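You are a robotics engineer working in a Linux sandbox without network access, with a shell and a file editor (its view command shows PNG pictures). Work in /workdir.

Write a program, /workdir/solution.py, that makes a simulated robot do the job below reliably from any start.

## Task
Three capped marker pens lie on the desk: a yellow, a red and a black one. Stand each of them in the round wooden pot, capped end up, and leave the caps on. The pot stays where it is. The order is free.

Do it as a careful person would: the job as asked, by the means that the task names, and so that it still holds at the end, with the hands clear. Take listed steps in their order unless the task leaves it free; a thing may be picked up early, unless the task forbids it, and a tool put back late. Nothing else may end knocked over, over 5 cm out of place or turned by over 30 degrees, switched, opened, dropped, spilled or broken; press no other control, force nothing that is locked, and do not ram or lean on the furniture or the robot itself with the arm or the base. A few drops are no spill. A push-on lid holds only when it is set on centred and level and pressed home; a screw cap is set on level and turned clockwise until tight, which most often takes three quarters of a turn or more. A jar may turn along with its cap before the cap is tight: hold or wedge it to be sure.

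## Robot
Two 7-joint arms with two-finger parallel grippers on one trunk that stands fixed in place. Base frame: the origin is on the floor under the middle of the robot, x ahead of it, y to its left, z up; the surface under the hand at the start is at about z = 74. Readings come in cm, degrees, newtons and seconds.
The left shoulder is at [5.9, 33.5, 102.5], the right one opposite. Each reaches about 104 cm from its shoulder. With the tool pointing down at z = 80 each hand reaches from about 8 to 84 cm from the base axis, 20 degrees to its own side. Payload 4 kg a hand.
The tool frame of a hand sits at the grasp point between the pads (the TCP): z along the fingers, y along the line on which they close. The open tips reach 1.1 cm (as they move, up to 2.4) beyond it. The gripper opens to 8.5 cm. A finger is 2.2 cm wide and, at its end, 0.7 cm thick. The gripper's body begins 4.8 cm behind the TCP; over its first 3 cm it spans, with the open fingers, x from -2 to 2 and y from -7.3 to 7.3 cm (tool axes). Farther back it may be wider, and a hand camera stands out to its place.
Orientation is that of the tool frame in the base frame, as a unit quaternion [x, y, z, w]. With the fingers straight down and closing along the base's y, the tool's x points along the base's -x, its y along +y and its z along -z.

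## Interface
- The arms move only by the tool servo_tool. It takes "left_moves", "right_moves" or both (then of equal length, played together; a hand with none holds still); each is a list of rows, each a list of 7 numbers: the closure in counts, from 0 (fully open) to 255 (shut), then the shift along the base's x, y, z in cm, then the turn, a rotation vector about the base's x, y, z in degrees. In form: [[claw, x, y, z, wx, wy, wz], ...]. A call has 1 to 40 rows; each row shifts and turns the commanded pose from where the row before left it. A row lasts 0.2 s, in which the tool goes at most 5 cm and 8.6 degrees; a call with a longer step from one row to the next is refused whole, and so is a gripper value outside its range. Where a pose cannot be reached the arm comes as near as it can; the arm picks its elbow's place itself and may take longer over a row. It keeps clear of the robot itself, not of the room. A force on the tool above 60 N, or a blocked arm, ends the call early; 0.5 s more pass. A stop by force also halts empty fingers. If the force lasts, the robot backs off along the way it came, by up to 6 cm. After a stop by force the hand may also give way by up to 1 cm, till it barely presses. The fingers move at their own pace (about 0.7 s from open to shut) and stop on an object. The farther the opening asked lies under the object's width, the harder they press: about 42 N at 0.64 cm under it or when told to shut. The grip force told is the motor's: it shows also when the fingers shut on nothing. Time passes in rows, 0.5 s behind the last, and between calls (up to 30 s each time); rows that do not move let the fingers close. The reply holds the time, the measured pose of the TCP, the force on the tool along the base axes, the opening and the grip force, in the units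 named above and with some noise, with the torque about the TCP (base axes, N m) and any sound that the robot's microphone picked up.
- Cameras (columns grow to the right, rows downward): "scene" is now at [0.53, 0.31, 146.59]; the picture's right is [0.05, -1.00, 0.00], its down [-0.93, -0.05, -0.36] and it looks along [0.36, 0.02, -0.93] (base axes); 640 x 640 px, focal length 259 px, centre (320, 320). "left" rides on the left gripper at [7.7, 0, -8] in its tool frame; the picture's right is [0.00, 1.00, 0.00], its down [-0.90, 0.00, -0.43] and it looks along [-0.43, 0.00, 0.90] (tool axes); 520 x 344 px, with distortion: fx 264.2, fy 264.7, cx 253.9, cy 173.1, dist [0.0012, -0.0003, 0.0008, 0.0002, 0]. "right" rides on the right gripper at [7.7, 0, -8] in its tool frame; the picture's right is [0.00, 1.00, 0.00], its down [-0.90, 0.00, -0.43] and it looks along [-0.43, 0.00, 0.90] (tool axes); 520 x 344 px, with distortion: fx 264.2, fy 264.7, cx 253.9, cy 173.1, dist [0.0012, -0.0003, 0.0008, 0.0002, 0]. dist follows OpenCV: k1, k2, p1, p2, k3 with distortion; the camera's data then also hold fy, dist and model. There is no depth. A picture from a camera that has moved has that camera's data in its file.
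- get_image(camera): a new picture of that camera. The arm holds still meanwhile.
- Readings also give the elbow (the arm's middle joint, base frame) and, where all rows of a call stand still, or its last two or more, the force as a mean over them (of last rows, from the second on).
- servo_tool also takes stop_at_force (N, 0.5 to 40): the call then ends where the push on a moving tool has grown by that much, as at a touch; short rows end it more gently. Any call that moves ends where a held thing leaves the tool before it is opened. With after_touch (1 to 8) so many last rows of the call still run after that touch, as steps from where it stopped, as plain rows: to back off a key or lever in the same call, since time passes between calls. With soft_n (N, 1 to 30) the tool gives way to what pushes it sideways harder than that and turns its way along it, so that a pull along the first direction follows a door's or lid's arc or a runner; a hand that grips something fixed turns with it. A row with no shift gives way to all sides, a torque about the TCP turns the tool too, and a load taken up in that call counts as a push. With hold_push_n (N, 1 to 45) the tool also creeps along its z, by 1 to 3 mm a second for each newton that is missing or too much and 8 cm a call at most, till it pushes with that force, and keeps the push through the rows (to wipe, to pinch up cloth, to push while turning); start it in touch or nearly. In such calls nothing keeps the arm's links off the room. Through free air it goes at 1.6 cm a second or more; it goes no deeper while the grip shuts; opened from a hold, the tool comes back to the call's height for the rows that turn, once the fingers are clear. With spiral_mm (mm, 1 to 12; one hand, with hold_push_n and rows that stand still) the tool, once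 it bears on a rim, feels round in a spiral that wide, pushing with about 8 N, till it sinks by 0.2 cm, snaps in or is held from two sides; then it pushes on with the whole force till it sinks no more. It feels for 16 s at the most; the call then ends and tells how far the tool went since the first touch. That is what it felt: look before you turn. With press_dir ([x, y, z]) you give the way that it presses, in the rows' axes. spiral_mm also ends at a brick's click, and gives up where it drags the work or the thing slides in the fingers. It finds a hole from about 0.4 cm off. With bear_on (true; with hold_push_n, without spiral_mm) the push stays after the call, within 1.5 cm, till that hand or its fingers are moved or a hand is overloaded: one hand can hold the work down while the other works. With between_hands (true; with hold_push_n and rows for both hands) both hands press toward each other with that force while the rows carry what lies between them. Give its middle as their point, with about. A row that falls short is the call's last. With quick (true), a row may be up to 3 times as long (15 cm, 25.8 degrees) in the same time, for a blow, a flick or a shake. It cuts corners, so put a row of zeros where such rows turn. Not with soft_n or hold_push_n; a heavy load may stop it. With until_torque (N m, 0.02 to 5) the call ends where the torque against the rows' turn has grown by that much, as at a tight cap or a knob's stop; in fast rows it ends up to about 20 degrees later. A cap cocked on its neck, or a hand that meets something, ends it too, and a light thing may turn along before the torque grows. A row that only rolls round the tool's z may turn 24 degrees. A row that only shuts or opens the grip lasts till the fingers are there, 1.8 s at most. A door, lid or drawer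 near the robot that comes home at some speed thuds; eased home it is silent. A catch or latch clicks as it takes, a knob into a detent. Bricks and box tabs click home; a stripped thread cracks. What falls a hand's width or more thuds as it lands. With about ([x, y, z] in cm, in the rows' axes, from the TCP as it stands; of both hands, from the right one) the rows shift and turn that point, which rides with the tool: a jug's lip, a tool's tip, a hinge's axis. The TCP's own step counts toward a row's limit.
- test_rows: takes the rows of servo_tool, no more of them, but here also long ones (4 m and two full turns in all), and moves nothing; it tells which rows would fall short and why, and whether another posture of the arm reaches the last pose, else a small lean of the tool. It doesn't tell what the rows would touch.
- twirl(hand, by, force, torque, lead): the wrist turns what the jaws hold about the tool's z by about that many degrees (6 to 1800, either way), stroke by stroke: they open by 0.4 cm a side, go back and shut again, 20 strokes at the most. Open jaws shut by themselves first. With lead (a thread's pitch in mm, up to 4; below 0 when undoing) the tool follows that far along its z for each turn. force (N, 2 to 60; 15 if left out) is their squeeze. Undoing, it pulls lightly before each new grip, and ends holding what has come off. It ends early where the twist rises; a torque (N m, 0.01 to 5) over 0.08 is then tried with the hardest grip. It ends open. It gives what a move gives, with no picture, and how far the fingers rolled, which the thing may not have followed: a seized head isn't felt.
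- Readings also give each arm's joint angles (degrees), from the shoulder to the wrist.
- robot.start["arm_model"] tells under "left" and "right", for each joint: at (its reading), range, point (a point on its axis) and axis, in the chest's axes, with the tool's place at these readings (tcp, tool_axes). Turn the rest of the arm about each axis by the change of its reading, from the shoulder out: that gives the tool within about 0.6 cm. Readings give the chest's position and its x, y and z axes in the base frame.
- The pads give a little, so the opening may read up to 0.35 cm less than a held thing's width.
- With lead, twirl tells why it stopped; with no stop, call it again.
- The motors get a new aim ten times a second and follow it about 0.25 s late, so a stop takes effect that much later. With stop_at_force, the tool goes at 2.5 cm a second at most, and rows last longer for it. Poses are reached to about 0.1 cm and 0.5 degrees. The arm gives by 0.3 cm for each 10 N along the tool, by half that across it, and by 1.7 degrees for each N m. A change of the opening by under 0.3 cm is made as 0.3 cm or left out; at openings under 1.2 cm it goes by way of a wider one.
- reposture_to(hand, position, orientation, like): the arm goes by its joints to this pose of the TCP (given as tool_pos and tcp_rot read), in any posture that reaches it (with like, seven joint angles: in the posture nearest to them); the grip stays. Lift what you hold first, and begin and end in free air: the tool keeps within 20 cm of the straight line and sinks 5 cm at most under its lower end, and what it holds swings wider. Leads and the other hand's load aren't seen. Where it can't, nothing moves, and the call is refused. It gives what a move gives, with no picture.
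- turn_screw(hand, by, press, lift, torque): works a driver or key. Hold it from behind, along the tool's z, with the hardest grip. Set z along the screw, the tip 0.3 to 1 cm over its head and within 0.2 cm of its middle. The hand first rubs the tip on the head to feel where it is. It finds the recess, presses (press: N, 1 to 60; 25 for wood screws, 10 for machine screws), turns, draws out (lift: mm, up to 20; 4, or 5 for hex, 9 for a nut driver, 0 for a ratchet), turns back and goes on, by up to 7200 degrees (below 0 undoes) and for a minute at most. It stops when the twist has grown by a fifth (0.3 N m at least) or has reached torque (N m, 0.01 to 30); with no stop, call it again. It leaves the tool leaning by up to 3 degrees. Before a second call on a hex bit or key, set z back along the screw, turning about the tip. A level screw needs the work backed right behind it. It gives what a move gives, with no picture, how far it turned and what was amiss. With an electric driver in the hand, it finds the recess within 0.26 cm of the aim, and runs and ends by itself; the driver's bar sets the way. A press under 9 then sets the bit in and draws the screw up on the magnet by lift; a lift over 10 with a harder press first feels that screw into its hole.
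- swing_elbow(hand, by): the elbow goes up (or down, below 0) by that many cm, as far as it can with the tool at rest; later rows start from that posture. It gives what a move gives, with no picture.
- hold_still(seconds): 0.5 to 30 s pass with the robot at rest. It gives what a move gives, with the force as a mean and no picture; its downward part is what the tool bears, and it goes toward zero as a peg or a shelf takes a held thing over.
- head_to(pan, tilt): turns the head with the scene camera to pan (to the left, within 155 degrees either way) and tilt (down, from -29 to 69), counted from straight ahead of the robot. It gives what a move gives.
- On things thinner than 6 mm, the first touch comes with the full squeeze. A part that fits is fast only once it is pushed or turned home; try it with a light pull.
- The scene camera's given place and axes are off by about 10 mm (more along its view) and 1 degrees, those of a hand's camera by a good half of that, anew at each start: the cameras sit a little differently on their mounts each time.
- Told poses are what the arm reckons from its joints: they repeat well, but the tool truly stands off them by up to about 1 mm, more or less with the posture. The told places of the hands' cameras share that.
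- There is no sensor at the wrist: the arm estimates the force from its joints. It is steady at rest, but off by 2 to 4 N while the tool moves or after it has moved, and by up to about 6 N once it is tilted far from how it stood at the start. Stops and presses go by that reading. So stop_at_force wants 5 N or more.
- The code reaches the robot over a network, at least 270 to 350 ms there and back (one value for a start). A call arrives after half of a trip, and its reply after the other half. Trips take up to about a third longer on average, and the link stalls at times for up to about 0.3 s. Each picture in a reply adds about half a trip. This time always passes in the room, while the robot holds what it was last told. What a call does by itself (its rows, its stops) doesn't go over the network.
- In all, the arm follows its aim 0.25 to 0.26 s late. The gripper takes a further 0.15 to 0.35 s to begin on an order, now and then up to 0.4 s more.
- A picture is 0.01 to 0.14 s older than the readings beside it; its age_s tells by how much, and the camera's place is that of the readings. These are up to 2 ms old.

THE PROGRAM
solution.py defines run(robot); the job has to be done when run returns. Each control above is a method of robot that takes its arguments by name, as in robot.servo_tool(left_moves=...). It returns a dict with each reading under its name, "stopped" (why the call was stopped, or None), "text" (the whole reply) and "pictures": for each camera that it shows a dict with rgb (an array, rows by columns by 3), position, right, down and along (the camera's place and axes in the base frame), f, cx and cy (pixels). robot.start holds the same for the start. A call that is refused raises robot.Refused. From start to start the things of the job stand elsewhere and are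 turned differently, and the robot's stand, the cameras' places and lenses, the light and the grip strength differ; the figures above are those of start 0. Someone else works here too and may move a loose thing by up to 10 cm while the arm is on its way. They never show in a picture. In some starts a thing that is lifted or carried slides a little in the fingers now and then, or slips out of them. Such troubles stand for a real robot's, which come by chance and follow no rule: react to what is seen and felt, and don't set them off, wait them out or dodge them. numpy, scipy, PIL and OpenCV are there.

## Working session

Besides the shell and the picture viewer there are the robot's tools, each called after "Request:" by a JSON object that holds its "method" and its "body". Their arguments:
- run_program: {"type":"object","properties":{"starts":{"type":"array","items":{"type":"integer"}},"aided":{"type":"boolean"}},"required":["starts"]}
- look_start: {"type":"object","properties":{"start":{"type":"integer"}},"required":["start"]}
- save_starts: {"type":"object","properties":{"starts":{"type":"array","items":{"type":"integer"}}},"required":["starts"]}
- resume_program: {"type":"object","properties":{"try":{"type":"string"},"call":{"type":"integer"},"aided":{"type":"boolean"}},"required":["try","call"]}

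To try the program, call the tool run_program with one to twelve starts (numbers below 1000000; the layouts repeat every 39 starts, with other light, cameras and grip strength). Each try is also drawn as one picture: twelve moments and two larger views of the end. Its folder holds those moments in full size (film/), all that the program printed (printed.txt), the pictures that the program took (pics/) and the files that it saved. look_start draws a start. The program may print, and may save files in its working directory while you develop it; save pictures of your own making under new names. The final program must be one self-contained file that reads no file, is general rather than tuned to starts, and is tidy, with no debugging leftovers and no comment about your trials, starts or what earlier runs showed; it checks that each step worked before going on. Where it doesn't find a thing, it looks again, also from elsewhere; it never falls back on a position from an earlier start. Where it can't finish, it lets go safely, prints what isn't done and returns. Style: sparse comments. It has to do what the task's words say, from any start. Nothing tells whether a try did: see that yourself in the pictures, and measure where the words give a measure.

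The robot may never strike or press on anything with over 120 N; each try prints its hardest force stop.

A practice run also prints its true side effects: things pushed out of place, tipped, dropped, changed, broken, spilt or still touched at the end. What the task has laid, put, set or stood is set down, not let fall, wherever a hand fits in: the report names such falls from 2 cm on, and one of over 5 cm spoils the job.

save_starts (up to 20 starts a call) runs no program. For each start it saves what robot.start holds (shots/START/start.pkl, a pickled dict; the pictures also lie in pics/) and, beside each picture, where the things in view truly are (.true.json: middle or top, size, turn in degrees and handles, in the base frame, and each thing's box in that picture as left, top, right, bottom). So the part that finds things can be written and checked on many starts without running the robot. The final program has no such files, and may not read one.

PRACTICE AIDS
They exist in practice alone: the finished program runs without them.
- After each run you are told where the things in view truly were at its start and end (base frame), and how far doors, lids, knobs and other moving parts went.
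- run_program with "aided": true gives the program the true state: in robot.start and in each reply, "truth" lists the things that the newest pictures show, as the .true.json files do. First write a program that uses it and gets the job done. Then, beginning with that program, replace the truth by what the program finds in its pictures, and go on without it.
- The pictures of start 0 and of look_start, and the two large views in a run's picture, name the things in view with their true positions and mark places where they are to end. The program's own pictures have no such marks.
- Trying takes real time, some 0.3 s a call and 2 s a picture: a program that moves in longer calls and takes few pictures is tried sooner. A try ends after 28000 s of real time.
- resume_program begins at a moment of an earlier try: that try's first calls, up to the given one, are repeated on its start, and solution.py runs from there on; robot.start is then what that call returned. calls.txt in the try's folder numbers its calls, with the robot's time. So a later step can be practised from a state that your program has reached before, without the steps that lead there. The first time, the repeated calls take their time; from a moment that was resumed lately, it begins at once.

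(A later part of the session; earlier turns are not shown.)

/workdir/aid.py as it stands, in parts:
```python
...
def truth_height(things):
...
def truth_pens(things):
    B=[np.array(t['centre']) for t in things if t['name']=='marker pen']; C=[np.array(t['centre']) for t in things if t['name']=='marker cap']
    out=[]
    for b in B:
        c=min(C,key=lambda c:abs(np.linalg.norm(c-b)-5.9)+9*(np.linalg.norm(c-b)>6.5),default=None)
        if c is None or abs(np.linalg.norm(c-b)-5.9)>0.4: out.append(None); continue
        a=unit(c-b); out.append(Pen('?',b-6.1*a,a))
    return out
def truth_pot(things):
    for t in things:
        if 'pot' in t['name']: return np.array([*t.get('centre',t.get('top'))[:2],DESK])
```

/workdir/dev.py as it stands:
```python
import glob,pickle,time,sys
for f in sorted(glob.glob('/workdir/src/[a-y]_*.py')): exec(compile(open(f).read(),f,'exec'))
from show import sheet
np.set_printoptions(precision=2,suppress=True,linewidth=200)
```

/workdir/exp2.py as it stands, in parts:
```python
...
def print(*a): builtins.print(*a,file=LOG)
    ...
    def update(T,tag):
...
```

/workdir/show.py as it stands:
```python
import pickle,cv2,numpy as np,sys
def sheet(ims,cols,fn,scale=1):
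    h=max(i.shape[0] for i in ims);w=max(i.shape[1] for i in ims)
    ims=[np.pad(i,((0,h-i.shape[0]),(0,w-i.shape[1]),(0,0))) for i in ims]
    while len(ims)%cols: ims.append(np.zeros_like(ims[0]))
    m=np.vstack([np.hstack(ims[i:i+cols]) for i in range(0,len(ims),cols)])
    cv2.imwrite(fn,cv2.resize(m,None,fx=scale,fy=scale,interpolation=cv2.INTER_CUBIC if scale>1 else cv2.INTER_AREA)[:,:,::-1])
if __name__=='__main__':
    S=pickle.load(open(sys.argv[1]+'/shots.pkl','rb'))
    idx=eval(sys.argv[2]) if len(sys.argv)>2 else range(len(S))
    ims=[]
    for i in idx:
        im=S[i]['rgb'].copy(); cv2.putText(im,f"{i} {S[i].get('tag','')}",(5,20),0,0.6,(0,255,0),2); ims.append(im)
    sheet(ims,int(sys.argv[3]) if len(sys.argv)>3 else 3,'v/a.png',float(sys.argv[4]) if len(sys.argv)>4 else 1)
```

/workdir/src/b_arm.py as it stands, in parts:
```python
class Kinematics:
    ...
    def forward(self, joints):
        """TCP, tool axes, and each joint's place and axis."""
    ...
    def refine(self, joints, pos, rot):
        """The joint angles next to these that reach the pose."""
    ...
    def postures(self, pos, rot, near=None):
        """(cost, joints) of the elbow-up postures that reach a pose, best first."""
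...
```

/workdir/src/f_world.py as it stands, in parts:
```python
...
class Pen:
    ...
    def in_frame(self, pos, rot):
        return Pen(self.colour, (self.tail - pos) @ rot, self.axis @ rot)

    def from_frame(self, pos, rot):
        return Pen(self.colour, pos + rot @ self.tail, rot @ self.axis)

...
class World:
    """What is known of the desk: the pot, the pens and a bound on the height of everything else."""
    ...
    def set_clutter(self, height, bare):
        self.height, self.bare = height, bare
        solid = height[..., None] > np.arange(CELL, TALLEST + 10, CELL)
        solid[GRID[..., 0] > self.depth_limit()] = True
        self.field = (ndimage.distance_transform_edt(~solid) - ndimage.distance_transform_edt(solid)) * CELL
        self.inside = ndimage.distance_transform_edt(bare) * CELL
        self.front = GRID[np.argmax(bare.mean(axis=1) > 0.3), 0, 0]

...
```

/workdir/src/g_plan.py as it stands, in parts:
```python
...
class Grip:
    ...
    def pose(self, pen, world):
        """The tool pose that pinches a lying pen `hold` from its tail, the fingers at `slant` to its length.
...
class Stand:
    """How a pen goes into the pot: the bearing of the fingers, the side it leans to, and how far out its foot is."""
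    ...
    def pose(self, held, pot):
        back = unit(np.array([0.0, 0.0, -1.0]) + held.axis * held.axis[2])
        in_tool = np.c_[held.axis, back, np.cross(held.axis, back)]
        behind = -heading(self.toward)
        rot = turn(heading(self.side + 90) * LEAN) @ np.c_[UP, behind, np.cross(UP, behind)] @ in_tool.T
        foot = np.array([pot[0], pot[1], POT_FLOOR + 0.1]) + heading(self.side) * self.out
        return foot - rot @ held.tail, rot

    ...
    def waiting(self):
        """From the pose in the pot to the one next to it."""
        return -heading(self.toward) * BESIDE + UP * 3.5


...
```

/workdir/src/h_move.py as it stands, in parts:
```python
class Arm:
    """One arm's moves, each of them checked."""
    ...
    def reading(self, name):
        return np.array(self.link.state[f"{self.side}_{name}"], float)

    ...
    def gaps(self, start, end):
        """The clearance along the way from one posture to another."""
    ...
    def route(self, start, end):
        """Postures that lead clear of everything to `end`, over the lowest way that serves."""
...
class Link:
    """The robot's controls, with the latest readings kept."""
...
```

```bash
cd /workdir; tail -n 14 runs/008_start9/calls.txt; cat > t3.py <<'E'
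exec(open('dev.py').read()); exec(open('aid.py').read())
class R: 
    def __init__(s,d): s.start=d
for st,stop in [(9,[44.05,14.3,81.36]),(5,[44.72,15.31,87.24])]:
    S=pickle.load(open(f'runs/008_start{st}/shots.pkl','rb')); d=pickle.load(open(f'shots/{st}/start.pkl','rb'))
    s=[x for x in S if x['tag']=='lifted' and x['cam']=='right'][2]
    import json; T=json.load(open(f'shots/{st}/pics/000_scene.true.json'))['things']
    link=Link(R(d)); w=World(); arms=[Arm(link,w,x) for x in('right','left')]; arms[0].other,arms[1].other=arms[::-1]
    link.state.update(s['state']); w.pot=truth_pot(T); w.set_clutter(*truth_height(T)); a=arms[0]
    P=[p for p in truth_pens(s['state']['truth']) if p is not None and abs(p.axis[2])<.3][0]; a.held=P.in_frame(*a.pose)
    sd=Stand(75,175); pos,rot=sd.pose(a.held,w.pot); pos+=sd.waiting(); q0=a.reading('joint angles')
    q1=a.kin.refine(a.kin.postures(pos,rot,q0)[0][1],pos,rot); way=a.route(q0,q1); print(st,q0,q1,len(way),stop)
    for qa,qb in zip([q0]+way,way):
        print(' seg',qb,a.gaps(qa,qb).min())
        for q in np.linspace(qa,qb,6): p,r=a.kin.forward(q)[:2]; print('   ',p,a.held.from_frame(p,r).tail)
E
python3 t3.py
```

```text
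84 161.5 s servo_tool
85 163.2 s servo_tool
86 163.5 s get_image
87 164.7 s servo_tool
88 165.8 s servo_tool
89 166.1 s get_image
90 166.6 s get_image
91 169.8 s reposture_to
92 171.3 s servo_tool
93 172.8 s servo_tool
94 178.9 s reposture_to
95 181.4 s reposture_to
96 181.8 s get_image
97 182.3 s get_image
9 [ 50.4  44.1  11.7 106.8 -95.8  25.6 120.1] [ -5.38  31.2    0.39 129.79 -91.12  52.95 -13.98] 3 [44.05, 14.3, 81.36]
 seg [ 11.45  17.4    3.8  119.96 -73.24  47.21  -9.73] 1.8375892511150786
    [43.5  14.67 80.29] [46.7  26.78 78.21]
    [45.64 11.06 84.69] [52.6  21.5  82.71]
    [47.    7.07 88.88] [56.53 14.86 85.72]
    [47.52  2.86 92.77] [57.95  7.77 87.43]
    [47.19 -1.38 96.24] [56.79  1.07 88.29]
    [46.03 -5.49 99.2 ] [53.31 -4.62 88.83]
 seg [ -5.2   18.99   0.61 125.31 -78.75  54.47 -34.65] 3.4882804380988484
    [46.03 -5.49 99.2 ] [53.31 -4.62 88.83]
    [46.22 -6.88 99.07] [52.53 -6.18 88.07]
    [46.4  -8.24 99.01] [51.67 -7.55 87.47]
    [46.56 -9.58 99.01] [50.79 -8.72 87.06]
    [ 46.73 -10.9   99.08] [49.9  -9.71 86.84]
    [ 46.88 -12.21  99.21] [ 49.05 -10.53  86.8 ]
 seg [ -5.38  31.2    0.39 129.79 -91.12  52.95 -13.98] 3.638107911332364
    [ 46.88 -12.21  99.21] [ 49.05 -10.53  86.8 ]
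    [ 47.01 -12.13  97.67] [ 49.18 -10.38  85.28]
    [ 47.08 -12.09  96.11] [ 49.26 -10.31  83.72]
    [ 47.09 -12.09  94.51] [ 49.27 -10.31  82.12]
    [ 47.02 -12.13  92.87] [ 49.2  -10.38  80.48]
    [ 46.88 -12.21  91.21] [ 49.05 -10.53  78.8 ]
5 [ 36.4  48.8  -3.4 101.  -87.1  29.4 131.1] [ -1.25  25.2    0.43 131.65 -88.69  45.11 -20.92] 3 [44.72, 15.31, 87.24]
 seg [ 11.65  15.32   0.34 120.35 -69.38  43.79 -11.62] 2.6253634423652388
    [42.98 17.42 80.15] [42.98 30.05 78.13]
    [45.04 13.22 84.99] [49.14 25.13 82.77]
    [46.2   8.72 89.36] [53.55 18.59 85.87]
    [46.47  4.1  93.23] [55.56 11.16 87.64]
    [45.89 -0.44 96.55] [54.88  3.75 88.48]
    [44.52 -4.74 99.3 ] [51.69 -2.75 88.89]
 seg [ -0.66  13.34   1.12 125.82 -72.01  48.26 -44.95] 3.341031132413968
    [44.52 -4.74 99.3 ] [51.69 -2.75 88.89]
    [44.73 -6.29 99.26] [51.02 -4.73 88.24]
    [44.88 -7.8  99.24] [50.21 -6.5  87.69]
    [44.98 -9.28 99.24] [49.28 -8.06 87.26]
    [ 45.03 -10.72  99.26] [48.28 -9.4  86.96]
    [ 45.04 -12.13  99.3 ] [ 47.25 -10.53  86.8 ]
 seg [ -1.25  25.2    0.43 131.65 -88.69  45.11 -20.92] 3.5389905742590413
    [ 45.04 -12.13  99.3 ] [ 47.25 -10.53  86.8 ]
    [ 45.17 -11.96  97.79] [ 47.39 -10.28  85.3 ]
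    [ 45.25 -11.88  96.23] [ 47.48 -10.15  83.76]
    [ 45.26 -11.89  94.63] [ 47.49 -10.16  82.16]
    [ 45.19 -11.97  92.98] [ 47.42 -10.28  80.5 ]
    [ 45.04 -12.12  91.3 ] [ 47.25 -10.53  78.8 ]
```

```bash
cd /workdir && ls -la . src runs && wc -l src/*.py *.py && cat src/a_head.py src/b_arm.py src/c_view.py
```

```text
.:
total 124
drwxr-xr-x  8 agent agent  4096 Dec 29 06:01 .
drwxr-xr-x 22 root  root   4096 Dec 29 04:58 ..
-rw-r--r--  1 agent agent  1424 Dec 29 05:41 aid.py
-rw-r--r--  1 agent agent  2173 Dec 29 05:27 base.py
-rw-r--r--  1 agent agent   206 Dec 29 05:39 dev.py
-rw-r--r--  1 agent agent  1756 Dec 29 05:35 exp1.py
-rw-r--r--  1 agent agent  5726 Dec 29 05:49 exp2.py
-rw-r--r--  1 agent agent  1755 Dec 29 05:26 kin.py
-rw-r--r--  1 agent agent  1708 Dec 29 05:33 kin2.py
-rw-r--r--  1 agent agent   724 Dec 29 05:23 mont.py
drwxr-xr-x  2 agent agent  4096 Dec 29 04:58 pics
drwxr-xr-x 19 agent agent  4096 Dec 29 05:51 runs
drwxr-xr-x 42 agent agent  4096 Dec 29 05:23 shots
-rw-r--r--  1 agent agent   872 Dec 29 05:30 show.py
-rw-r--r--  1 agent agent 35235 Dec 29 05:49 solution.py
drwxr-xr-x  2 agent agent  4096 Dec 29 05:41 src
drwxr-xr-x  3 agent agent  4096 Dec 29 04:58 start0
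-rw-r--r--  1 agent agent  1551 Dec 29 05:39 t1.py
-rw-r--r--  1 agent agent  1081 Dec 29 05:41 t2.py
-rw-r--r--  1 agent agent  1171 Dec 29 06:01 t3.py
-rw-r--r--  1 agent agent   593 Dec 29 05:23 tab.py
drwxr-xr-x  2 agent agent  4096 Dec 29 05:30 v

runs:
total 76
drwxr-xr-x 19 agent agent 4096 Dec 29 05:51 .
drwxr-xr-x  8 agent agent 4096 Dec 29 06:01 ..
drwxr-xr-x  3 agent agent 4096 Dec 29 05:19 002_start1
drwxr-xr-x  4 agent agent 4096 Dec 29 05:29 004_start0
drwxr-xr-x  4 agent agent 4096 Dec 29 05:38 005_start16
drwxr-xr-x  4 agent agent 4096 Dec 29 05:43 006_start21
drwxr-xr-x  4 agent agent 4096 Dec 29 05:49 007_start21
drwxr-xr-x  4 agent agent 4096 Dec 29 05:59 008_start0
drwxr-xr-x  4 agent agent 4096 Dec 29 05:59 008_start1
drwxr-xr-x  4 agent agent 4096 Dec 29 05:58 008_start11
drwxr-xr-x  4 agent agent 4096 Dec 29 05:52 008_start12
drwxr-xr-x  4 agent agent 4096 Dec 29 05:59 008_start2
drwxr-xr-x  4 agent agent 4096 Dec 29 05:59 008_start3
drwxr-xr-x  4 agent agent 4096 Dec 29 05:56 008_start4
drwxr-xr-x  4 agent agent 4096 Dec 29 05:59 008_start5
drwxr-xr-x  4 agent agent 4096 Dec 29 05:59 008_start6
drwxr-xr-x  4 agent agent 4096 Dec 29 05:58 008_start7
drwxr-xr-x  4 agent agent 4096 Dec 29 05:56 008_start8
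drwxr-xr-x  4 agent agent 4096 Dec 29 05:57 008_start9

src:
total 44
drwxr-xr-x 2 agent agent 4096 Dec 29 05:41 .
drwxr-xr-x 8 agent agent 4096 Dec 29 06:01 ..
-rw-r--r-- 1 agent agent 1952 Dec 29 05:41 a_head.py
-rw-r--r-- 1 agent agent 4041 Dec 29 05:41 b_arm.py
-rw-r--r-- 1 agent agent 2609 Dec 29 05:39 c_view.py
-rw-r--r-- 1 agent agent 4086 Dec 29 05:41 f_world.py
-rw-r--r-- 1 agent agent 8883 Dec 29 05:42 g_plan.py
-rw-r--r-- 1 agent agent 6514 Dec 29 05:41 h_move.py
   71 src/a_head.py
   74 src/b_arm.py
   53 src/c_view.py
   96 src/f_world.py
  193 src/g_plan.py
  142 src/h_move.py
   28 aid.py
   34 base.py
    4 dev.py
   27 exp1.py
   82 exp2.py
   35 kin.py
   32 kin2.py
   15 mont.py
   14 show.py
  739 solution.py
   25 t1.py
   14 t2.py
   15 t3.py
   11 tab.py
 1704 total
"""Stand the three capped marker pens in the wooden pot, capped end up.

Lengths are in cm and angles in degrees, in the robot's base frame unless named otherwise.
"""
import warnings
from dataclasses import dataclass

import cv2
import numpy as np
from scipy import ndimage
from scipy.optimize import least_squares
from scipy.spatial.transform import Rotation

warnings.filterwarnings("ignore", message="Gimbal lock")

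PIXEL_OFFSET = 0.5
DESK = 74.0
UP = np.array([0.0, 0.0, 1.0])

COLOURS = ("black", "red", "yellow")
PEN_LENGTH, CAP_LENGTH = 14.0, 4.0
BODY_RADIUS, CAP_RADIUS = 0.67, 0.8
PEN_Z = DESK + 0.75

POT_FLOOR, POT_TOP = DESK + 1.2, DESK + 10.3
POT_BELLY, POT_RIM = 6.7, 5.6


def unit(v):
    v = np.asarray(v, float)
    return v / np.linalg.norm(v, axis=-1, keepdims=True)


def heading(angle):
    return np.array([np.cos(np.radians(angle)), np.sin(np.radians(angle)), 0.0])


def bearing(v):
    return np.degrees(np.arctan2(v[1], v[0]))


def wrap(angle):
    return (angle + 180.0) % 360.0 - 180.0


def turn(vector):
    return Rotation.from_rotvec(vector, degrees=True).as_matrix()


def turn_between(start, end):
    return Rotation.from_matrix(end @ start.T).as_rotvec(degrees=True)


def attitude(lean, toward, roll=0.0):
    """Tool axes with the fingers leaning from straight down toward a bearing; unrolled, the camera is underneath."""
    down = np.diag([-1.0, 1.0, -1.0])
    return turn(UP * toward) @ turn([0.0, -lean, 0.0]) @ down @ turn(UP * roll)


def level_grid(low, high, cell, z=DESK):
    """Points of a level rectangle, rows along x and columns along y."""
    x, y = np.meshgrid(np.arange(low[0], high[0], cell), np.arange(low[1], high[1], cell), indexing="ij")
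    return np.stack([x, y, np.full_like(x, z)], axis=-1)


CELL, TALLEST = 0.5, 21.0
GRID = level_grid((10.0, -65.0), (76.0, 65.0), CELL)


class Trouble(Exception):
    """A step did not work out; the job goes on from a fresh look at the desk."""


class Kinematics:
    """One arm's geometry, from the model that the robot reports."""

    def __init__(self, start, side):
        model = start["arm_model"][side]
        origin, axes = np.array(start["chest position"]), np.array(start["chest axes"])
        self.at = np.array(model["at"])
        self.low, self.high = np.array(model["range"]).T
        self.points = origin + np.array(model["point"]) @ axes
        self.axes = unit(np.array(model["axis"]) @ axes)
        self.tcp = origin + np.array(model["tcp"]) @ axes
        self.rot = Rotation.from_matrix((np.array(model["tool_axes"]) @ axes).T).as_matrix()
        self.outward = np.sign(self.points[1, 1])
        tcp, self.rot_zero, points, axes = self.forward(np.zeros(7))
        self.signs = np.sign(axes.sum(axis=1))
        self.shoulder = points[1]
        self.upper, self.fore, self.hand = np.diff([*points[1::2, 2], tcp[2]])

    def forward(self, joints):
        """TCP, tool axes, and each joint's place and axis."""
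        steps = turn(self.axes * (joints - self.at)[:, None])
        rot, shift, points, axes = np.eye(3), np.zeros(3), [], []
        for step, point, axis in zip(steps, self.points, self.axes):
            points.append(rot @ point + shift)
            axes.append(rot @ axis)
            rot = rot @ step
            shift = points[-1] - rot @ point
        return rot @ self.tcp + shift, rot @ self.rot, np.array(points), np.array(axes)

    def refine(self, joints, pos, rot):
        """The joint angles next to these that reach the pose."""
        for _ in range(40):
            tcp, axes_now, points, axes = self.forward(joints)
            error = np.r_[(pos - tcp) / 30, np.radians(turn_between(axes_now, rot))]
            if np.linalg.norm(error) < 5e-4:
                return joints
            jac = np.vstack([np.cross(axes, tcp - points).T / 30, axes.T])
            step = jac.T @ np.linalg.solve(jac @ jac.T + 1e-3 * np.eye(6), error)
            joints = joints + np.degrees(step) * min(1.0, 0.25 / np.abs(step).max())
        return None

    def room(self, joints):
        return np.minimum(joints - self.low, self.high - joints).min(axis=-1)

    def postures(self, pos, rot, near=None):
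        """(cost, joints) of the elbow-up postures that reach a pose, best first."""
        wrist = pos - self.hand * rot[:, 2]
        span = np.linalg.norm(wrist - self.shoulder)
        if span > self.upper + self.fore - 1.5 or span < 15:
            return []
        line = (wrist - self.shoulder) / span
        along = (span ** 2 + self.upper ** 2 - self.fore ** 2) / (2 * span)
        top = unit(UP - line * line[2])
        side = np.cross(top, line) * self.outward
        swivel = np.arange(-40.0, 61.0, 10.0)
        ring = np.outer(np.cos(np.radians(swivel)), top) + np.outer(np.sin(np.radians(swivel)), side)
        elbow = self.shoulder + along * line + np.sqrt(self.upper ** 2 - along ** 2) * ring
        upper, fore = unit(elbow - self.shoulder), unit(wrist - elbow)
        hinge = unit(np.cross(upper, fore))
        first = np.stack([np.cross(hinge, upper), hinge, upper], axis=2)
        rest = np.stack([np.cross(hinge, fore), hinge, fore], axis=1) @ rot @ self.rot_zero.T
        joints = self.signs * np.c_[Rotation.from_matrix(first).as_euler("ZYZ", degrees=True),
                                    np.degrees(np.arccos((upper * fore).sum(axis=1))),
                                    Rotation.from_matrix(rest).as_euler("ZYZ", degrees=True)]
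        room = self.room(joints)
        cost = (((swivel - 10) / 40) ** 2 + (np.maximum(0, 20 - room) / 12) ** 2
                + (np.maximum(0, 30 - joints[:, 5]) / 12) ** 2 + (np.maximum(0, 20 - joints[:, 1]) / 10) ** 2)
        if near is not None:
            cost += ((joints - near) ** 2).sum(axis=1) / 150 ** 2
        beside = elbow[:, 1] * self.outward
        fine = (room > 5) & (beside < 62) & (np.hypot(elbow[:, 0], elbow[:, 1]) > 22) & (elbow[:, 2] > DESK + 35)
        return [(cost[i], joints[i]) for i in np.argsort(cost) if fine[i]]


class View:
    """A picture with its camera; `mount` is the camera's shift and turn from where it is said to be."""

    def __init__(self, picture, camera):
        self.camera = camera
        self.rgb = np.ascontiguousarray(picture["rgb"], dtype=np.uint8)
        self.focal = np.array([picture["f"], picture.get("fy", picture["f"])], float)
        self.centre = np.array([picture["cx"], picture["cy"]], float) - PIXEL_OFFSET
        if picture.get("dist") is not None:
            matrix = np.array([[self.focal[0], 0, self.centre[0]], [0, self.focal[1], self.centre[1]], [0, 0, 1]])
            self.rgb = cv2.undistort(self.rgb, matrix, np.array(picture["dist"], float))
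        self.told_pos = np.array(picture["position"], float)
        self.told_rot = Rotation.from_matrix(np.c_[picture["right"], picture["down"], picture["along"]]).as_matrix()
        self.clear = np.ones(self.rgb.shape[:2], np.uint8)
        self.place(np.zeros(6))

    def place(self, mount):
        self.pos = self.told_pos + self.told_rot @ mount[:3]
        self.rot = self.told_rot @ turn(mount[3:])

    def project(self, points):
        local = (points - self.pos) @ self.rot
        return self.centre + self.focal * local[..., :2] / np.maximum(local[..., 2:], 1e-3)

    def rays(self, pixels):
        flat = (np.asarray(pixels, float) - self.centre) / self.focal
        return unit(np.concatenate([flat, np.ones_like(flat[..., :1])], axis=-1) @ self.rot.T)

    def on_level(self, pixels, z):
        rays = self.rays(pixels)
        return self.pos + rays * ((z - self.pos[2]) / rays[..., 2:])

    def sample(self, image, points, interpolation=cv2.INTER_LINEAR):
        """An image of this view, read at a 2-D array of points in space."""
        pixels = np.clip(self.project(points), -9, 9999).astype(np.float32)
        return cv2.remap(image, pixels, None, interpolation)

    def sees(self, points):
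        return self.sample(self.clear, points, cv2.INTER_NEAREST) > 0


def meet(pos_a, rays_a, pos_b, rays_b):
    """Where two bundles of rays come closest, and the angle in radians by which they miss."""
    cos = (rays_a * rays_b).sum(axis=-1)
    base = pos_b - pos_a
    on_a, on_b = (rays_a * base).sum(axis=-1), (rays_b * base).sum(axis=-1)
    spread = np.maximum(1 - cos ** 2, 1e-6)
    far_a, far_b = (on_a - cos * on_b) / spread, (cos * on_a - on_b) / spread
    miss = (np.cross(rays_a, rays_b) * base).sum(axis=-1) / np.sqrt(spread)
    middle = (pos_a + far_a[..., None] * rays_a + pos_b + far_b[..., None] * rays_b) / 2
    return middle, miss / np.maximum(np.hypot(far_a, far_b), 1.0)
```

```bash
cd /workdir && cat src/f_world.py src/g_plan.py src/h_move.py
```

```text
@dataclass
class Pen:
    """A pen by its tail end and the unit vector from there to its cap."""
    colour: str
    tail: np.ndarray
    axis: np.ndarray

    def at(self, distance):
        return self.tail + np.multiply.outer(distance, self.axis)

    @property
    def middle(self):
        return self.at(PEN_LENGTH / 2)

    def in_frame(self, pos, rot):
        return Pen(self.colour, (self.tail - pos) @ rot, self.axis @ rot)

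    def from_frame(self, pos, rot):
        return Pen(self.colour, pos + rot @ self.tail, rot @ self.axis)

    def spheres(self):
        return np.c_[self.at(np.linspace(0.7, PEN_LENGTH - 0.7, 10)), np.full(10, CAP_RADIUS)]

    def distance(self, points):
        along = np.clip((points - self.tail) @ self.axis, 0.5, PEN_LENGTH - 0.5)
        return np.linalg.norm(points - self.at(along), axis=-1) - CAP_RADIUS

    def apart(self, other):
        ends = np.array([0.0, PEN_LENGTH])
        return np.linalg.norm(self.at(ends) - other.at(ends), axis=1).max()


def hand_spheres(gap):
    """The hand and wrist as spheres (x, y, z, radius) in the tool frame; the first four are the fingertips."""
    half = gap / 2
    sided = [(-0.55, half + 0.5, 1.8, 0.6), (0.55, half + 0.5, 1.8, 0.6), (-0.45, half + 0.6, 0.6, 0.8),
             (0.45, half + 0.6, 0.6, 0.8), (0, half + 1.3, -1.0, 1.4), (0, half + 2.3, -2.6, 1.3),
             (0, half / 2 + 4.2, -4.5, 1.2), (0, 6.0, -6.4, 1.1), (-0.8, half + 0.8, -4.0, 1.4),
             (0.8, half + 0.8, -4.0, 1.4), (0, 2.4, -7.5, 2.4), (5.7, 3.0, -14.5, 2.2)]
    middle = [(0, 0, -11.8, 4.3), (0, 0, -15.5, 4.2), (0, 0, -20, 4.3), (0, 0, -25, 4.8), (0, 0, -31, 5.8),
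              (-4.3, 0, -9.7, 2.3), (8.2, 0, -9.1, 2.1), (5.5, 0, -10.5, 1.5), (5.7, 0, -14.5, 2.2)]
    return np.array([(x, side * y, z, r) for x, y, z, r in sided for side in (-1, 1)] + middle, float)


def carried(spheres, pos, rot):
    return np.c_[pos + spheres[:, :3] @ rot.T, spheres[:, 3]]


def from_cylinder(points, centre, radius, top):
    out = np.linalg.norm(points[..., :2] - centre[:2], axis=-1) - radius
    over = points[..., 2] - top
    return np.minimum(np.maximum(out, over), 0) + np.hypot(np.maximum(out, 0), np.maximum(over, 0))


class World:
    """What is known of the desk: the pot, the pens and a bound on the height of everything else."""

    def __init__(self):
        self.pot = None
        self.lying = {}
        self.potted = {}
        self.set_clutter(np.zeros(GRID.shape[:2]), np.ones(GRID.shape[:2], bool))

    def set_clutter(self, height, bare):
        self.height, self.bare = height, bare
        solid = height[..., None] > np.arange(CELL, TALLEST + 10, CELL)
        solid[GRID[..., 0] > self.depth_limit()] = True
        self.field = (ndimage.distance_transform_edt(~solid) - ndimage.distance_transform_edt(solid)) * CELL
        self.inside = ndimage.distance_transform_edt(bare) * CELL
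        self.front = GRID[np.argmax(bare.mean(axis=1) > 0.3), 0, 0]

    def depth_limit(self):
        return max(61.0, self.pot[0] + 12) if self.pot is not None else 61.0

    def lookup(self, table, points):
        index = (points - GRID[0, 0] - UP * CELL)[..., :table.ndim] / CELL
        return ndimage.map_coordinates(table, np.moveaxis(index, -1, 0), order=1, mode="nearest")

    def from_pot(self, points):
        if self.pot is None:
            return np.full(points.shape[:-1], 99.0)
        return np.minimum(from_cylinder(points, self.pot, POT_BELLY, DESK + 6.5),
                          from_cylinder(points, self.pot, POT_RIM, POT_TOP))

    def clearance(self, spheres, skip=None, pot=True):
        """The least gap between spheres (last two axes) and all things but the desk and the pen `skip`."""
        points = spheres[..., :3]
        gap = self.lookup(self.field, points)
        if pot:
            gap = np.minimum(gap, self.from_pot(points))
        for pen in (*self.lying.values(), *self.potted.values()):
            if pen.colour != skip:
                gap = np.minimum(gap, pen.distance(points))
        return (gap - spheres[..., 3]).min(axis=-1)


FINGER_TIP, FINGER_HALF = 2.35, 1.1
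APPROACH_GAP, RELEASE_GAP = 3.2, 3.0
CAP_HOLD = 11.8
SLANTS = (55, 62, 48, 68)
HOVER = 5.0
LEAN, FOOT_OUT = 8.0, 1.1
BESIDE = 11.0


@dataclass
class Grip:
    arm: "Arm"
    hold: float
    slant: float
    flip: bool = False
    cost: float = 0.0

    def pose(self, pen, world):
        """The tool pose that pinches a lying pen `hold` from its tail, the fingers at `slant` to its length.

        The hand leans over the cap end, or over the tail if flipped, with its camera on top.
        """
        sin, cos = np.sin(np.radians(self.slant)), np.cos(np.radians(self.slant))
        sense = -1 if self.flip else 1
        z, x = -cos * sense * pen.axis - sin * UP, -sin * sense * pen.axis + cos * UP
        rot = np.c_[x, np.cross(z, x), z]
        beside = pen.at(self.hold) + np.outer([-2.2, -1.3, 1.3, 2.2], rot[:, 1])
        lowest = 0.15 if world.lookup(world.inside, beside).min() > 0.3 else 0.33
        depth = CAP_RADIUS - lowest
        back = depth * cos / sin
        ahead = min(depth * sin / max(cos, 1e-6), 2 * FINGER_HALF / sin - back)
        corner = pen.at(self.hold + sense * (ahead - back) / 2)
        corner[2] = DESK + lowest
        return corner - FINGER_TIP * z + FINGER_HALF * x, rot


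def tightness(gap, wanted):
    return (max(0.0, wanted - gap) / 0.6) ** 2


def reach_cost(arm, poses):
    """The cost of the best posture at the worst of the poses; infinite where one is out of reach."""
    options = [arm.kin.postures(pos, rot) for pos, rot in poses]
    return max(option[0][0] if option else np.inf for option in options)


def grip_cost(world, grip, pen, least):
    pos, rot = grip.pose(pen, world)
    spheres = carried(hand_spheres(APPROACH_GAP), pos, rot)
    gap = min(world.clearance(spheres[4:], pen.colour), world.clearance(spheres[:4], pen.colour) + 0.7)
    if gap < least:
        return np.inf
    return tightness(gap, 1.8) + reach_cost(grip.arm, [(pos, rot), (pos + UP * HOVER, rot)]) + grip.arm.reluctance


@dataclass
class Stand:
    """How a pen goes into the pot: the bearing of the fingers, the side it leans to, and how far out its foot is."""
    toward: float
    side: float
    out: float = FOOT_OUT
    cost: float = 0.0

    def pose(self, held, pot):
        back = unit(np.array([0.0, 0.0, -1.0]) + held.axis * held.axis[2])
        in_tool = np.c_[held.axis, back, np.cross(held.axis, back)]
        behind = -heading(self.toward)
        rot = turn(heading(self.side + 90) * LEAN) @ np.c_[UP, behind, np.cross(UP, behind)] @ in_tool.T
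        foot = np.array([pot[0], pot[1], POT_FLOOR + 0.1]) + heading(self.side) * self.out
        return foot - rot @ held.tail, rot

    def entry(self, world):
        """How far the pen is raised to pass over the rim and the other pens."""
        return max([POT_TOP + 1.8] + [pen.at(PEN_LENGTH)[2] + 1.2 for pen in world.potted.values()]) - POT_FLOOR

    def waiting(self):
        """From the pose in the pot to the one next to it."""
        return -heading(self.toward) * BESIDE + UP * 3.5


def plan_stands(world, arm, held):
    """Ways to stand the held pen in the pot, best first."""
    hand = hand_spheres(RELEASE_GAP)
    others = list(world.potted.values())
    found = []
    for toward in arm.kin.outward * -np.arange(15, 136, 15):
        for side in toward + np.arange(-120, 121, 20):
            stand = Stand(toward, side)
            pos, rot = stand.pose(held, world.pot)
            gap = min(world.clearance(carried(hand[4:], pos, rot), held.colour),
                      world.clearance(carried(hand[:4], pos, rot), held.colour, pot=False))
            shaft = held.from_frame(pos, rot).at(np.linspace(1, PEN_LENGTH, 8))
            crowding = sum(tightness(pen.distance(shaft).min() - BODY_RADIUS, 0.3) for pen in others)
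            stand.cost = tightness(gap, 1.2) + crowding + (0 if others else (wrap(side - toward) / 40) ** 2)
            found.append(stand)
    best = {}
    for stand in sorted(found, key=lambda stand: stand.cost):
        best.setdefault(stand.toward, stand)
    for stand in best.values():
        pos, rot = stand.pose(held, world.pot)
        stops = (np.zeros(3), UP * stand.entry(world), stand.waiting())
        stand.cost += reach_cost(arm, [(pos + stop, rot) for stop in stops])
        stand.cost += tightness(world.clearance(carried(hand, pos + stops[2], rot), held.colour), 1.5)
    return sorted((stand for stand in best.values() if stand.cost < 30), key=lambda stand: stand.cost)


def stand_costs(world, arms, colour):
    """For each arm and slant, the cost of standing a pen that is held like that."""
    sample = Pen(colour, np.array([40.0, 0.0, PEN_Z]), heading(0))
    costs = {}
    for arm in arms:
        for slant in SLANTS:
            held = sample.in_frame(*Grip(arm, CAP_HOLD, slant).pose(sample, world))
            stands = plan_stands(world, arm, held)
            if stands:
                costs[arm, slant] = stands[0].cost + ((slant - SLANTS[0]) / 12) ** 2
    return costs


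def plan_cap_grip(world, pen, standing, least=0.7):
    """The best slanted grip on the cap, from which the pen can go straight into the pot."""
    grips = [Grip(arm, CAP_HOLD, slant, cost=cost) for (arm, slant), cost in standing.items()]
    for grip in grips:
        grip.cost += grip_cost(world, grip, pen, least)
    return min((grip for grip in grips if np.isfinite(grip.cost)), key=lambda grip: grip.cost, default=None)


def plan_body_grips(world, pen, arms, least=0.3):
    """Grips that serve to shift a pen on the desk, best first."""
    grips = [Grip(arm, hold, slant, flip, ((hold - 7) / 3) ** 2 + ((90 - slant) / 35) ** 2)
             for arm in arms for hold in (7, 4.5, 2, CAP_HOLD) for slant in (90, 72, 55) for flip in (False, True)]
    for grip in grips:
        grip.cost += grip_cost(world, grip, pen, least)
    return sorted((grip for grip in grips if np.isfinite(grip.cost)), key=lambda grip: grip.cost)


def between(start, end, share):
    """A lying pen part of the way from one place to another."""
    axis = heading(bearing(start.axis) + share * wrap(bearing(end.axis) - bearing(start.axis)))
    middle = start.middle + share * (end.middle - start.middle)
    return Pen(start.colour, middle - axis * PEN_LENGTH / 2, axis)


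def plan_shift(world, pen, grips, standing):
    """A grip and a clear place near by from which the pen can then be taken by its cap."""
    offsets = level_grid((-18, -18), (18.1, 18.1), 2.0, 0.0).reshape(-1, 3)
    hand = hand_spheres(APPROACH_GAP)
    places = []
    for spin in range(-180, 180, 15):
        axis = heading(bearing(pen.axis) + spin)
        turned = Pen(pen.colour, pen.middle - axis * PEN_LENGTH / 2, axis)
        moves = np.c_[offsets, np.zeros(len(offsets))][:, None]
        body = turned.spheres() + moves
        reach = carried(hand, *Grip(grips[0].arm, CAP_HOLD, SLANTS[0]).pose(turned, world)) + moves
        gap = np.minimum(world.clearance(body, pen.colour), world.clearance(reach, pen.colour))
        edge = body[..., 0].min(axis=1) - world.front
        fine = (gap > 1.2) & (edge > 4) & (world.lookup(world.inside, body[..., :3]).min(axis=1) > 1.5)
        cost = ((offsets ** 2).sum(axis=1) / 12 ** 2 + (spin / 70) ** 2 + (np.maximum(0, 3 - gap) / 1.2) ** 2
                + (np.maximum(0, 10 - edge) / 4) ** 2)
        places += [(cost[i], Pen(pen.colour, turned.tail + offsets[i], axis)) for i in np.flatnonzero(fine)]
    best = (np.inf, None, None)
    for cost, place in sorted(places, key=lambda entry: entry[0])[:150]:
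        if cost > best[0] - 1.0:
            break
        then = plan_cap_grip(world, place, standing, least=1.2)
        if then is None:
            continue
        for grip in grips[:8]:
            total = cost + then.cost + grip.cost
            if total < best[0]:
                total += shift_cost(world, grip, pen, place)
                best = min(best, (total, grip, place), key=lambda entry: entry[0])
    return best[1:]


def shift_cost(world, grip, pen, place):
    """The cost of carrying a pen just above the desk to a place; infinite where that cannot be done."""
    steps = [between(pen, place, share) for share in np.linspace(0, 1, 13)]
    poses = [grip.pose(step, world) for step in steps]
    hand = hand_spheres(APPROACH_GAP)
    swept = np.array([np.vstack([carried(hand, *pose), step.spheres()]) for pose, step in zip(poses, steps)])
    gaps = world.clearance(swept + np.r_[UP, 0], pen.colour)
    if gaps.min() < min(1.0, gaps[0] - 0.1):
        return np.inf
    joints, worst = None, 0.0
    for pos, rot in poses[::3]:
        options = grip.arm.kin.postures(pos, rot, joints)
        if not options or joints is not None and np.abs(options[0][1] - joints).max() > 90:
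            return np.inf
        worst, joints = max(worst, options[0][0]), options[0][1]
    return worst + tightness(gaps[-1], 2.0)


class Arm:
    """One arm's moves, each of them checked."""

    def __init__(self, link, world, side):
        self.link, self.world, self.side = link, world, side
        self.kin = Kinematics(link.state, side)
        self.gap_asked = 8.5
        self.held = None
        self.mount = None
        self.reluctance = 0.0

    def reading(self, name):
        return np.array(self.link.state[f"{self.side}_{name}"], float)

    @property
    def pose(self):
        return self.reading("tool_pos"), Rotation.from_quat(self.reading("tcp_rot")).as_matrix()

    @property
    def holding(self):
        return 0.95 < self.reading("finger_gap") < 1.9 and self.reading("grip_force") > 8

    def servo(self, steps, **options):
        claw = int(np.clip(round((8.68 - self.gap_asked) / 0.0344), 0, 255)) if self.gap_asked < 8.4 else 0
        rows = [[claw, *map(float, step)] for step in steps]
        return self.link.call("servo_tool", **{f"{self.side}_moves": rows}, **options)["stopped"]

    def fingers(self, gap):
        if gap != self.gap_asked:
            self.gap_asked = gap
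            self.servo(np.zeros((1, 6)))

    def check_load(self):
        if self.held is not None and not self.holding:
            colour, self.held = self.held.colour, None
            raise Trouble(f"the {colour} pen slipped out of the fingers")

    def glide(self, pos, rot=None, step=2.0, feel=None):
        """Go in a straight line. With `feel` (N) the move ends at a touch; tells whether it did."""
        start, axes = self.pose
        move = np.r_[pos - start, turn_between(axes, axes if rot is None else rot)]
        count = int(np.clip(np.ceil(max(np.linalg.norm(move[:3]) / step, np.linalg.norm(move[3:]) / 6)), 1, 40))
        stopped = self.servo([move / count] * count, **({"stop_at_force": feel} if feel else {}))
        self.check_load()
        if stopped and feel:
            return True
        if stopped or np.linalg.norm(self.pose[0] - pos) > 0.8:
            raise Trouble(f"the {self.side} arm fell short: {stopped or 'out of reach'}")
        return False

    def shape(self):
        hand = hand_spheres(max(float(self.reading("finger_gap")), 1.6))
        return hand if self.held is None else np.vstack([hand, self.held.spheres()])

    def gaps(self, start, end):
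        """The clearance along the way from one posture to another."""
        shape, count = self.shape(), int(np.abs(end - start).max() / 2.5) + 3
        swept = np.array([carried(shape, *self.kin.forward(joints)[:2]) for joints in np.linspace(start, end, count)])
        gap = self.world.clearance(swept, self.held and self.held.colour)
        gap = np.minimum(gap, (swept[..., 2] - swept[..., 3]).min(axis=1) - DESK)
        other = carried(self.other.shape(), *self.other.pose)
        apart = np.linalg.norm(swept[:, :, None, :3] - other[:, :3], axis=-1) - swept[:, :, None, 3] - other[:, 3]
        gap = np.minimum(gap, apart.min(axis=(1, 2)) - 2)
        if self.held is not None:
            gap = np.minimum(gap, swept[:, -5, 0] - self.world.front - 4)
        return gap

    def route(self, start, end):
        """Postures that lead clear of everything to `end`, over the lowest way that serves."""
        first, last = self.kin.forward(start)[0], self.kin.forward(end)[0]
        direct = self.gaps(start, end)
        wanted = min(1.5, direct[0] - 0.2, direct[-1] - 0.2)

        def clear(a, b):
            path = np.array([self.kin.forward(joints)[0] for joints in np.linspace(a, b, 7)])
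            bow = np.linalg.norm(path - np.linspace(path[0], path[-1], 7), axis=1).max()
            return bow < 8 and path[:, 2].min() > path[[0, -1], 2].min() - 3 and self.gaps(a, b).min() >= wanted

        if clear(start, end):
            return [end]
        for level in max(first[2], last[2]) + np.array([0.0, 4.0, 8.0, 14.0, 22.0]):
            stops = [start]
            for share in np.linspace(0, 1, 5):
                joints = start + share * (end - start)
                pos = first + share * (last - first)
                joints = self.kin.refine(joints, np.r_[pos[:2], level], self.kin.forward(joints)[1])
                if joints is not None and self.kin.room(joints) > 3:
                    stops.append(joints)
            stops.append(end)
            way, index = [], 0
            while index is not None and index < len(stops) - 1:
                index = next((i for i in range(len(stops) - 1, index, -1) if clear(stops[index], stops[i])), None)
                way.append(index)
            if index is not None:
                return [stops[i] for i in way]
        return None

    def travel(self, pos, rot):
        """Go through free air to a pose, in a posture that leaves the joints some room."""
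        refusal = "no clear way"
        for choice in range(5):
            start = self.reading("joint angles")
            options = self.kin.postures(pos, rot, start)
            end = self.kin.refine(options[choice][1], pos, rot) if choice < len(options) else None
            way = None if end is None else self.route(start, end)
            if way is None:
                continue
            try:
                for joints in way:
                    stop, axes = self.kin.forward(joints)[:2]
                    reply = self.link.call("reposture_to", hand=self.side, position=stop.tolist(), like=joints.tolist(),
                                           orientation=Rotation.from_matrix(axes).as_quat().tolist())
                    self.check_load()
                    if reply["stopped"] or np.linalg.norm(self.pose[0] - stop) > 1.0:
                        raise Trouble(f"the {self.side} arm was stopped: {reply['stopped']}")
                return
            except self.link.robot.Refused as error:
                refusal = str(error)
        raise Trouble(f"the {self.side} arm cannot get there: {refusal}")

    def park(self):
        pos, rot = np.array([38.0, self.kin.outward * 42, DESK + 35]), attitude(0, self.kin.outward * 20)
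        if np.linalg.norm(self.pose[0] - pos) > 1:
            self.travel(pos, rot)


class Link:
    """The robot's controls, with the latest readings kept."""

    def __init__(self, robot):
        self.robot = robot
        self.state = dict(robot.start)

    def call(self, name, **arguments):
        reply = getattr(self.robot, name)(**arguments)
        self.state.update(reply)
        return reply

    def picture(self, camera):
        return self.call("get_image", camera=camera)["pictures"][camera]
```

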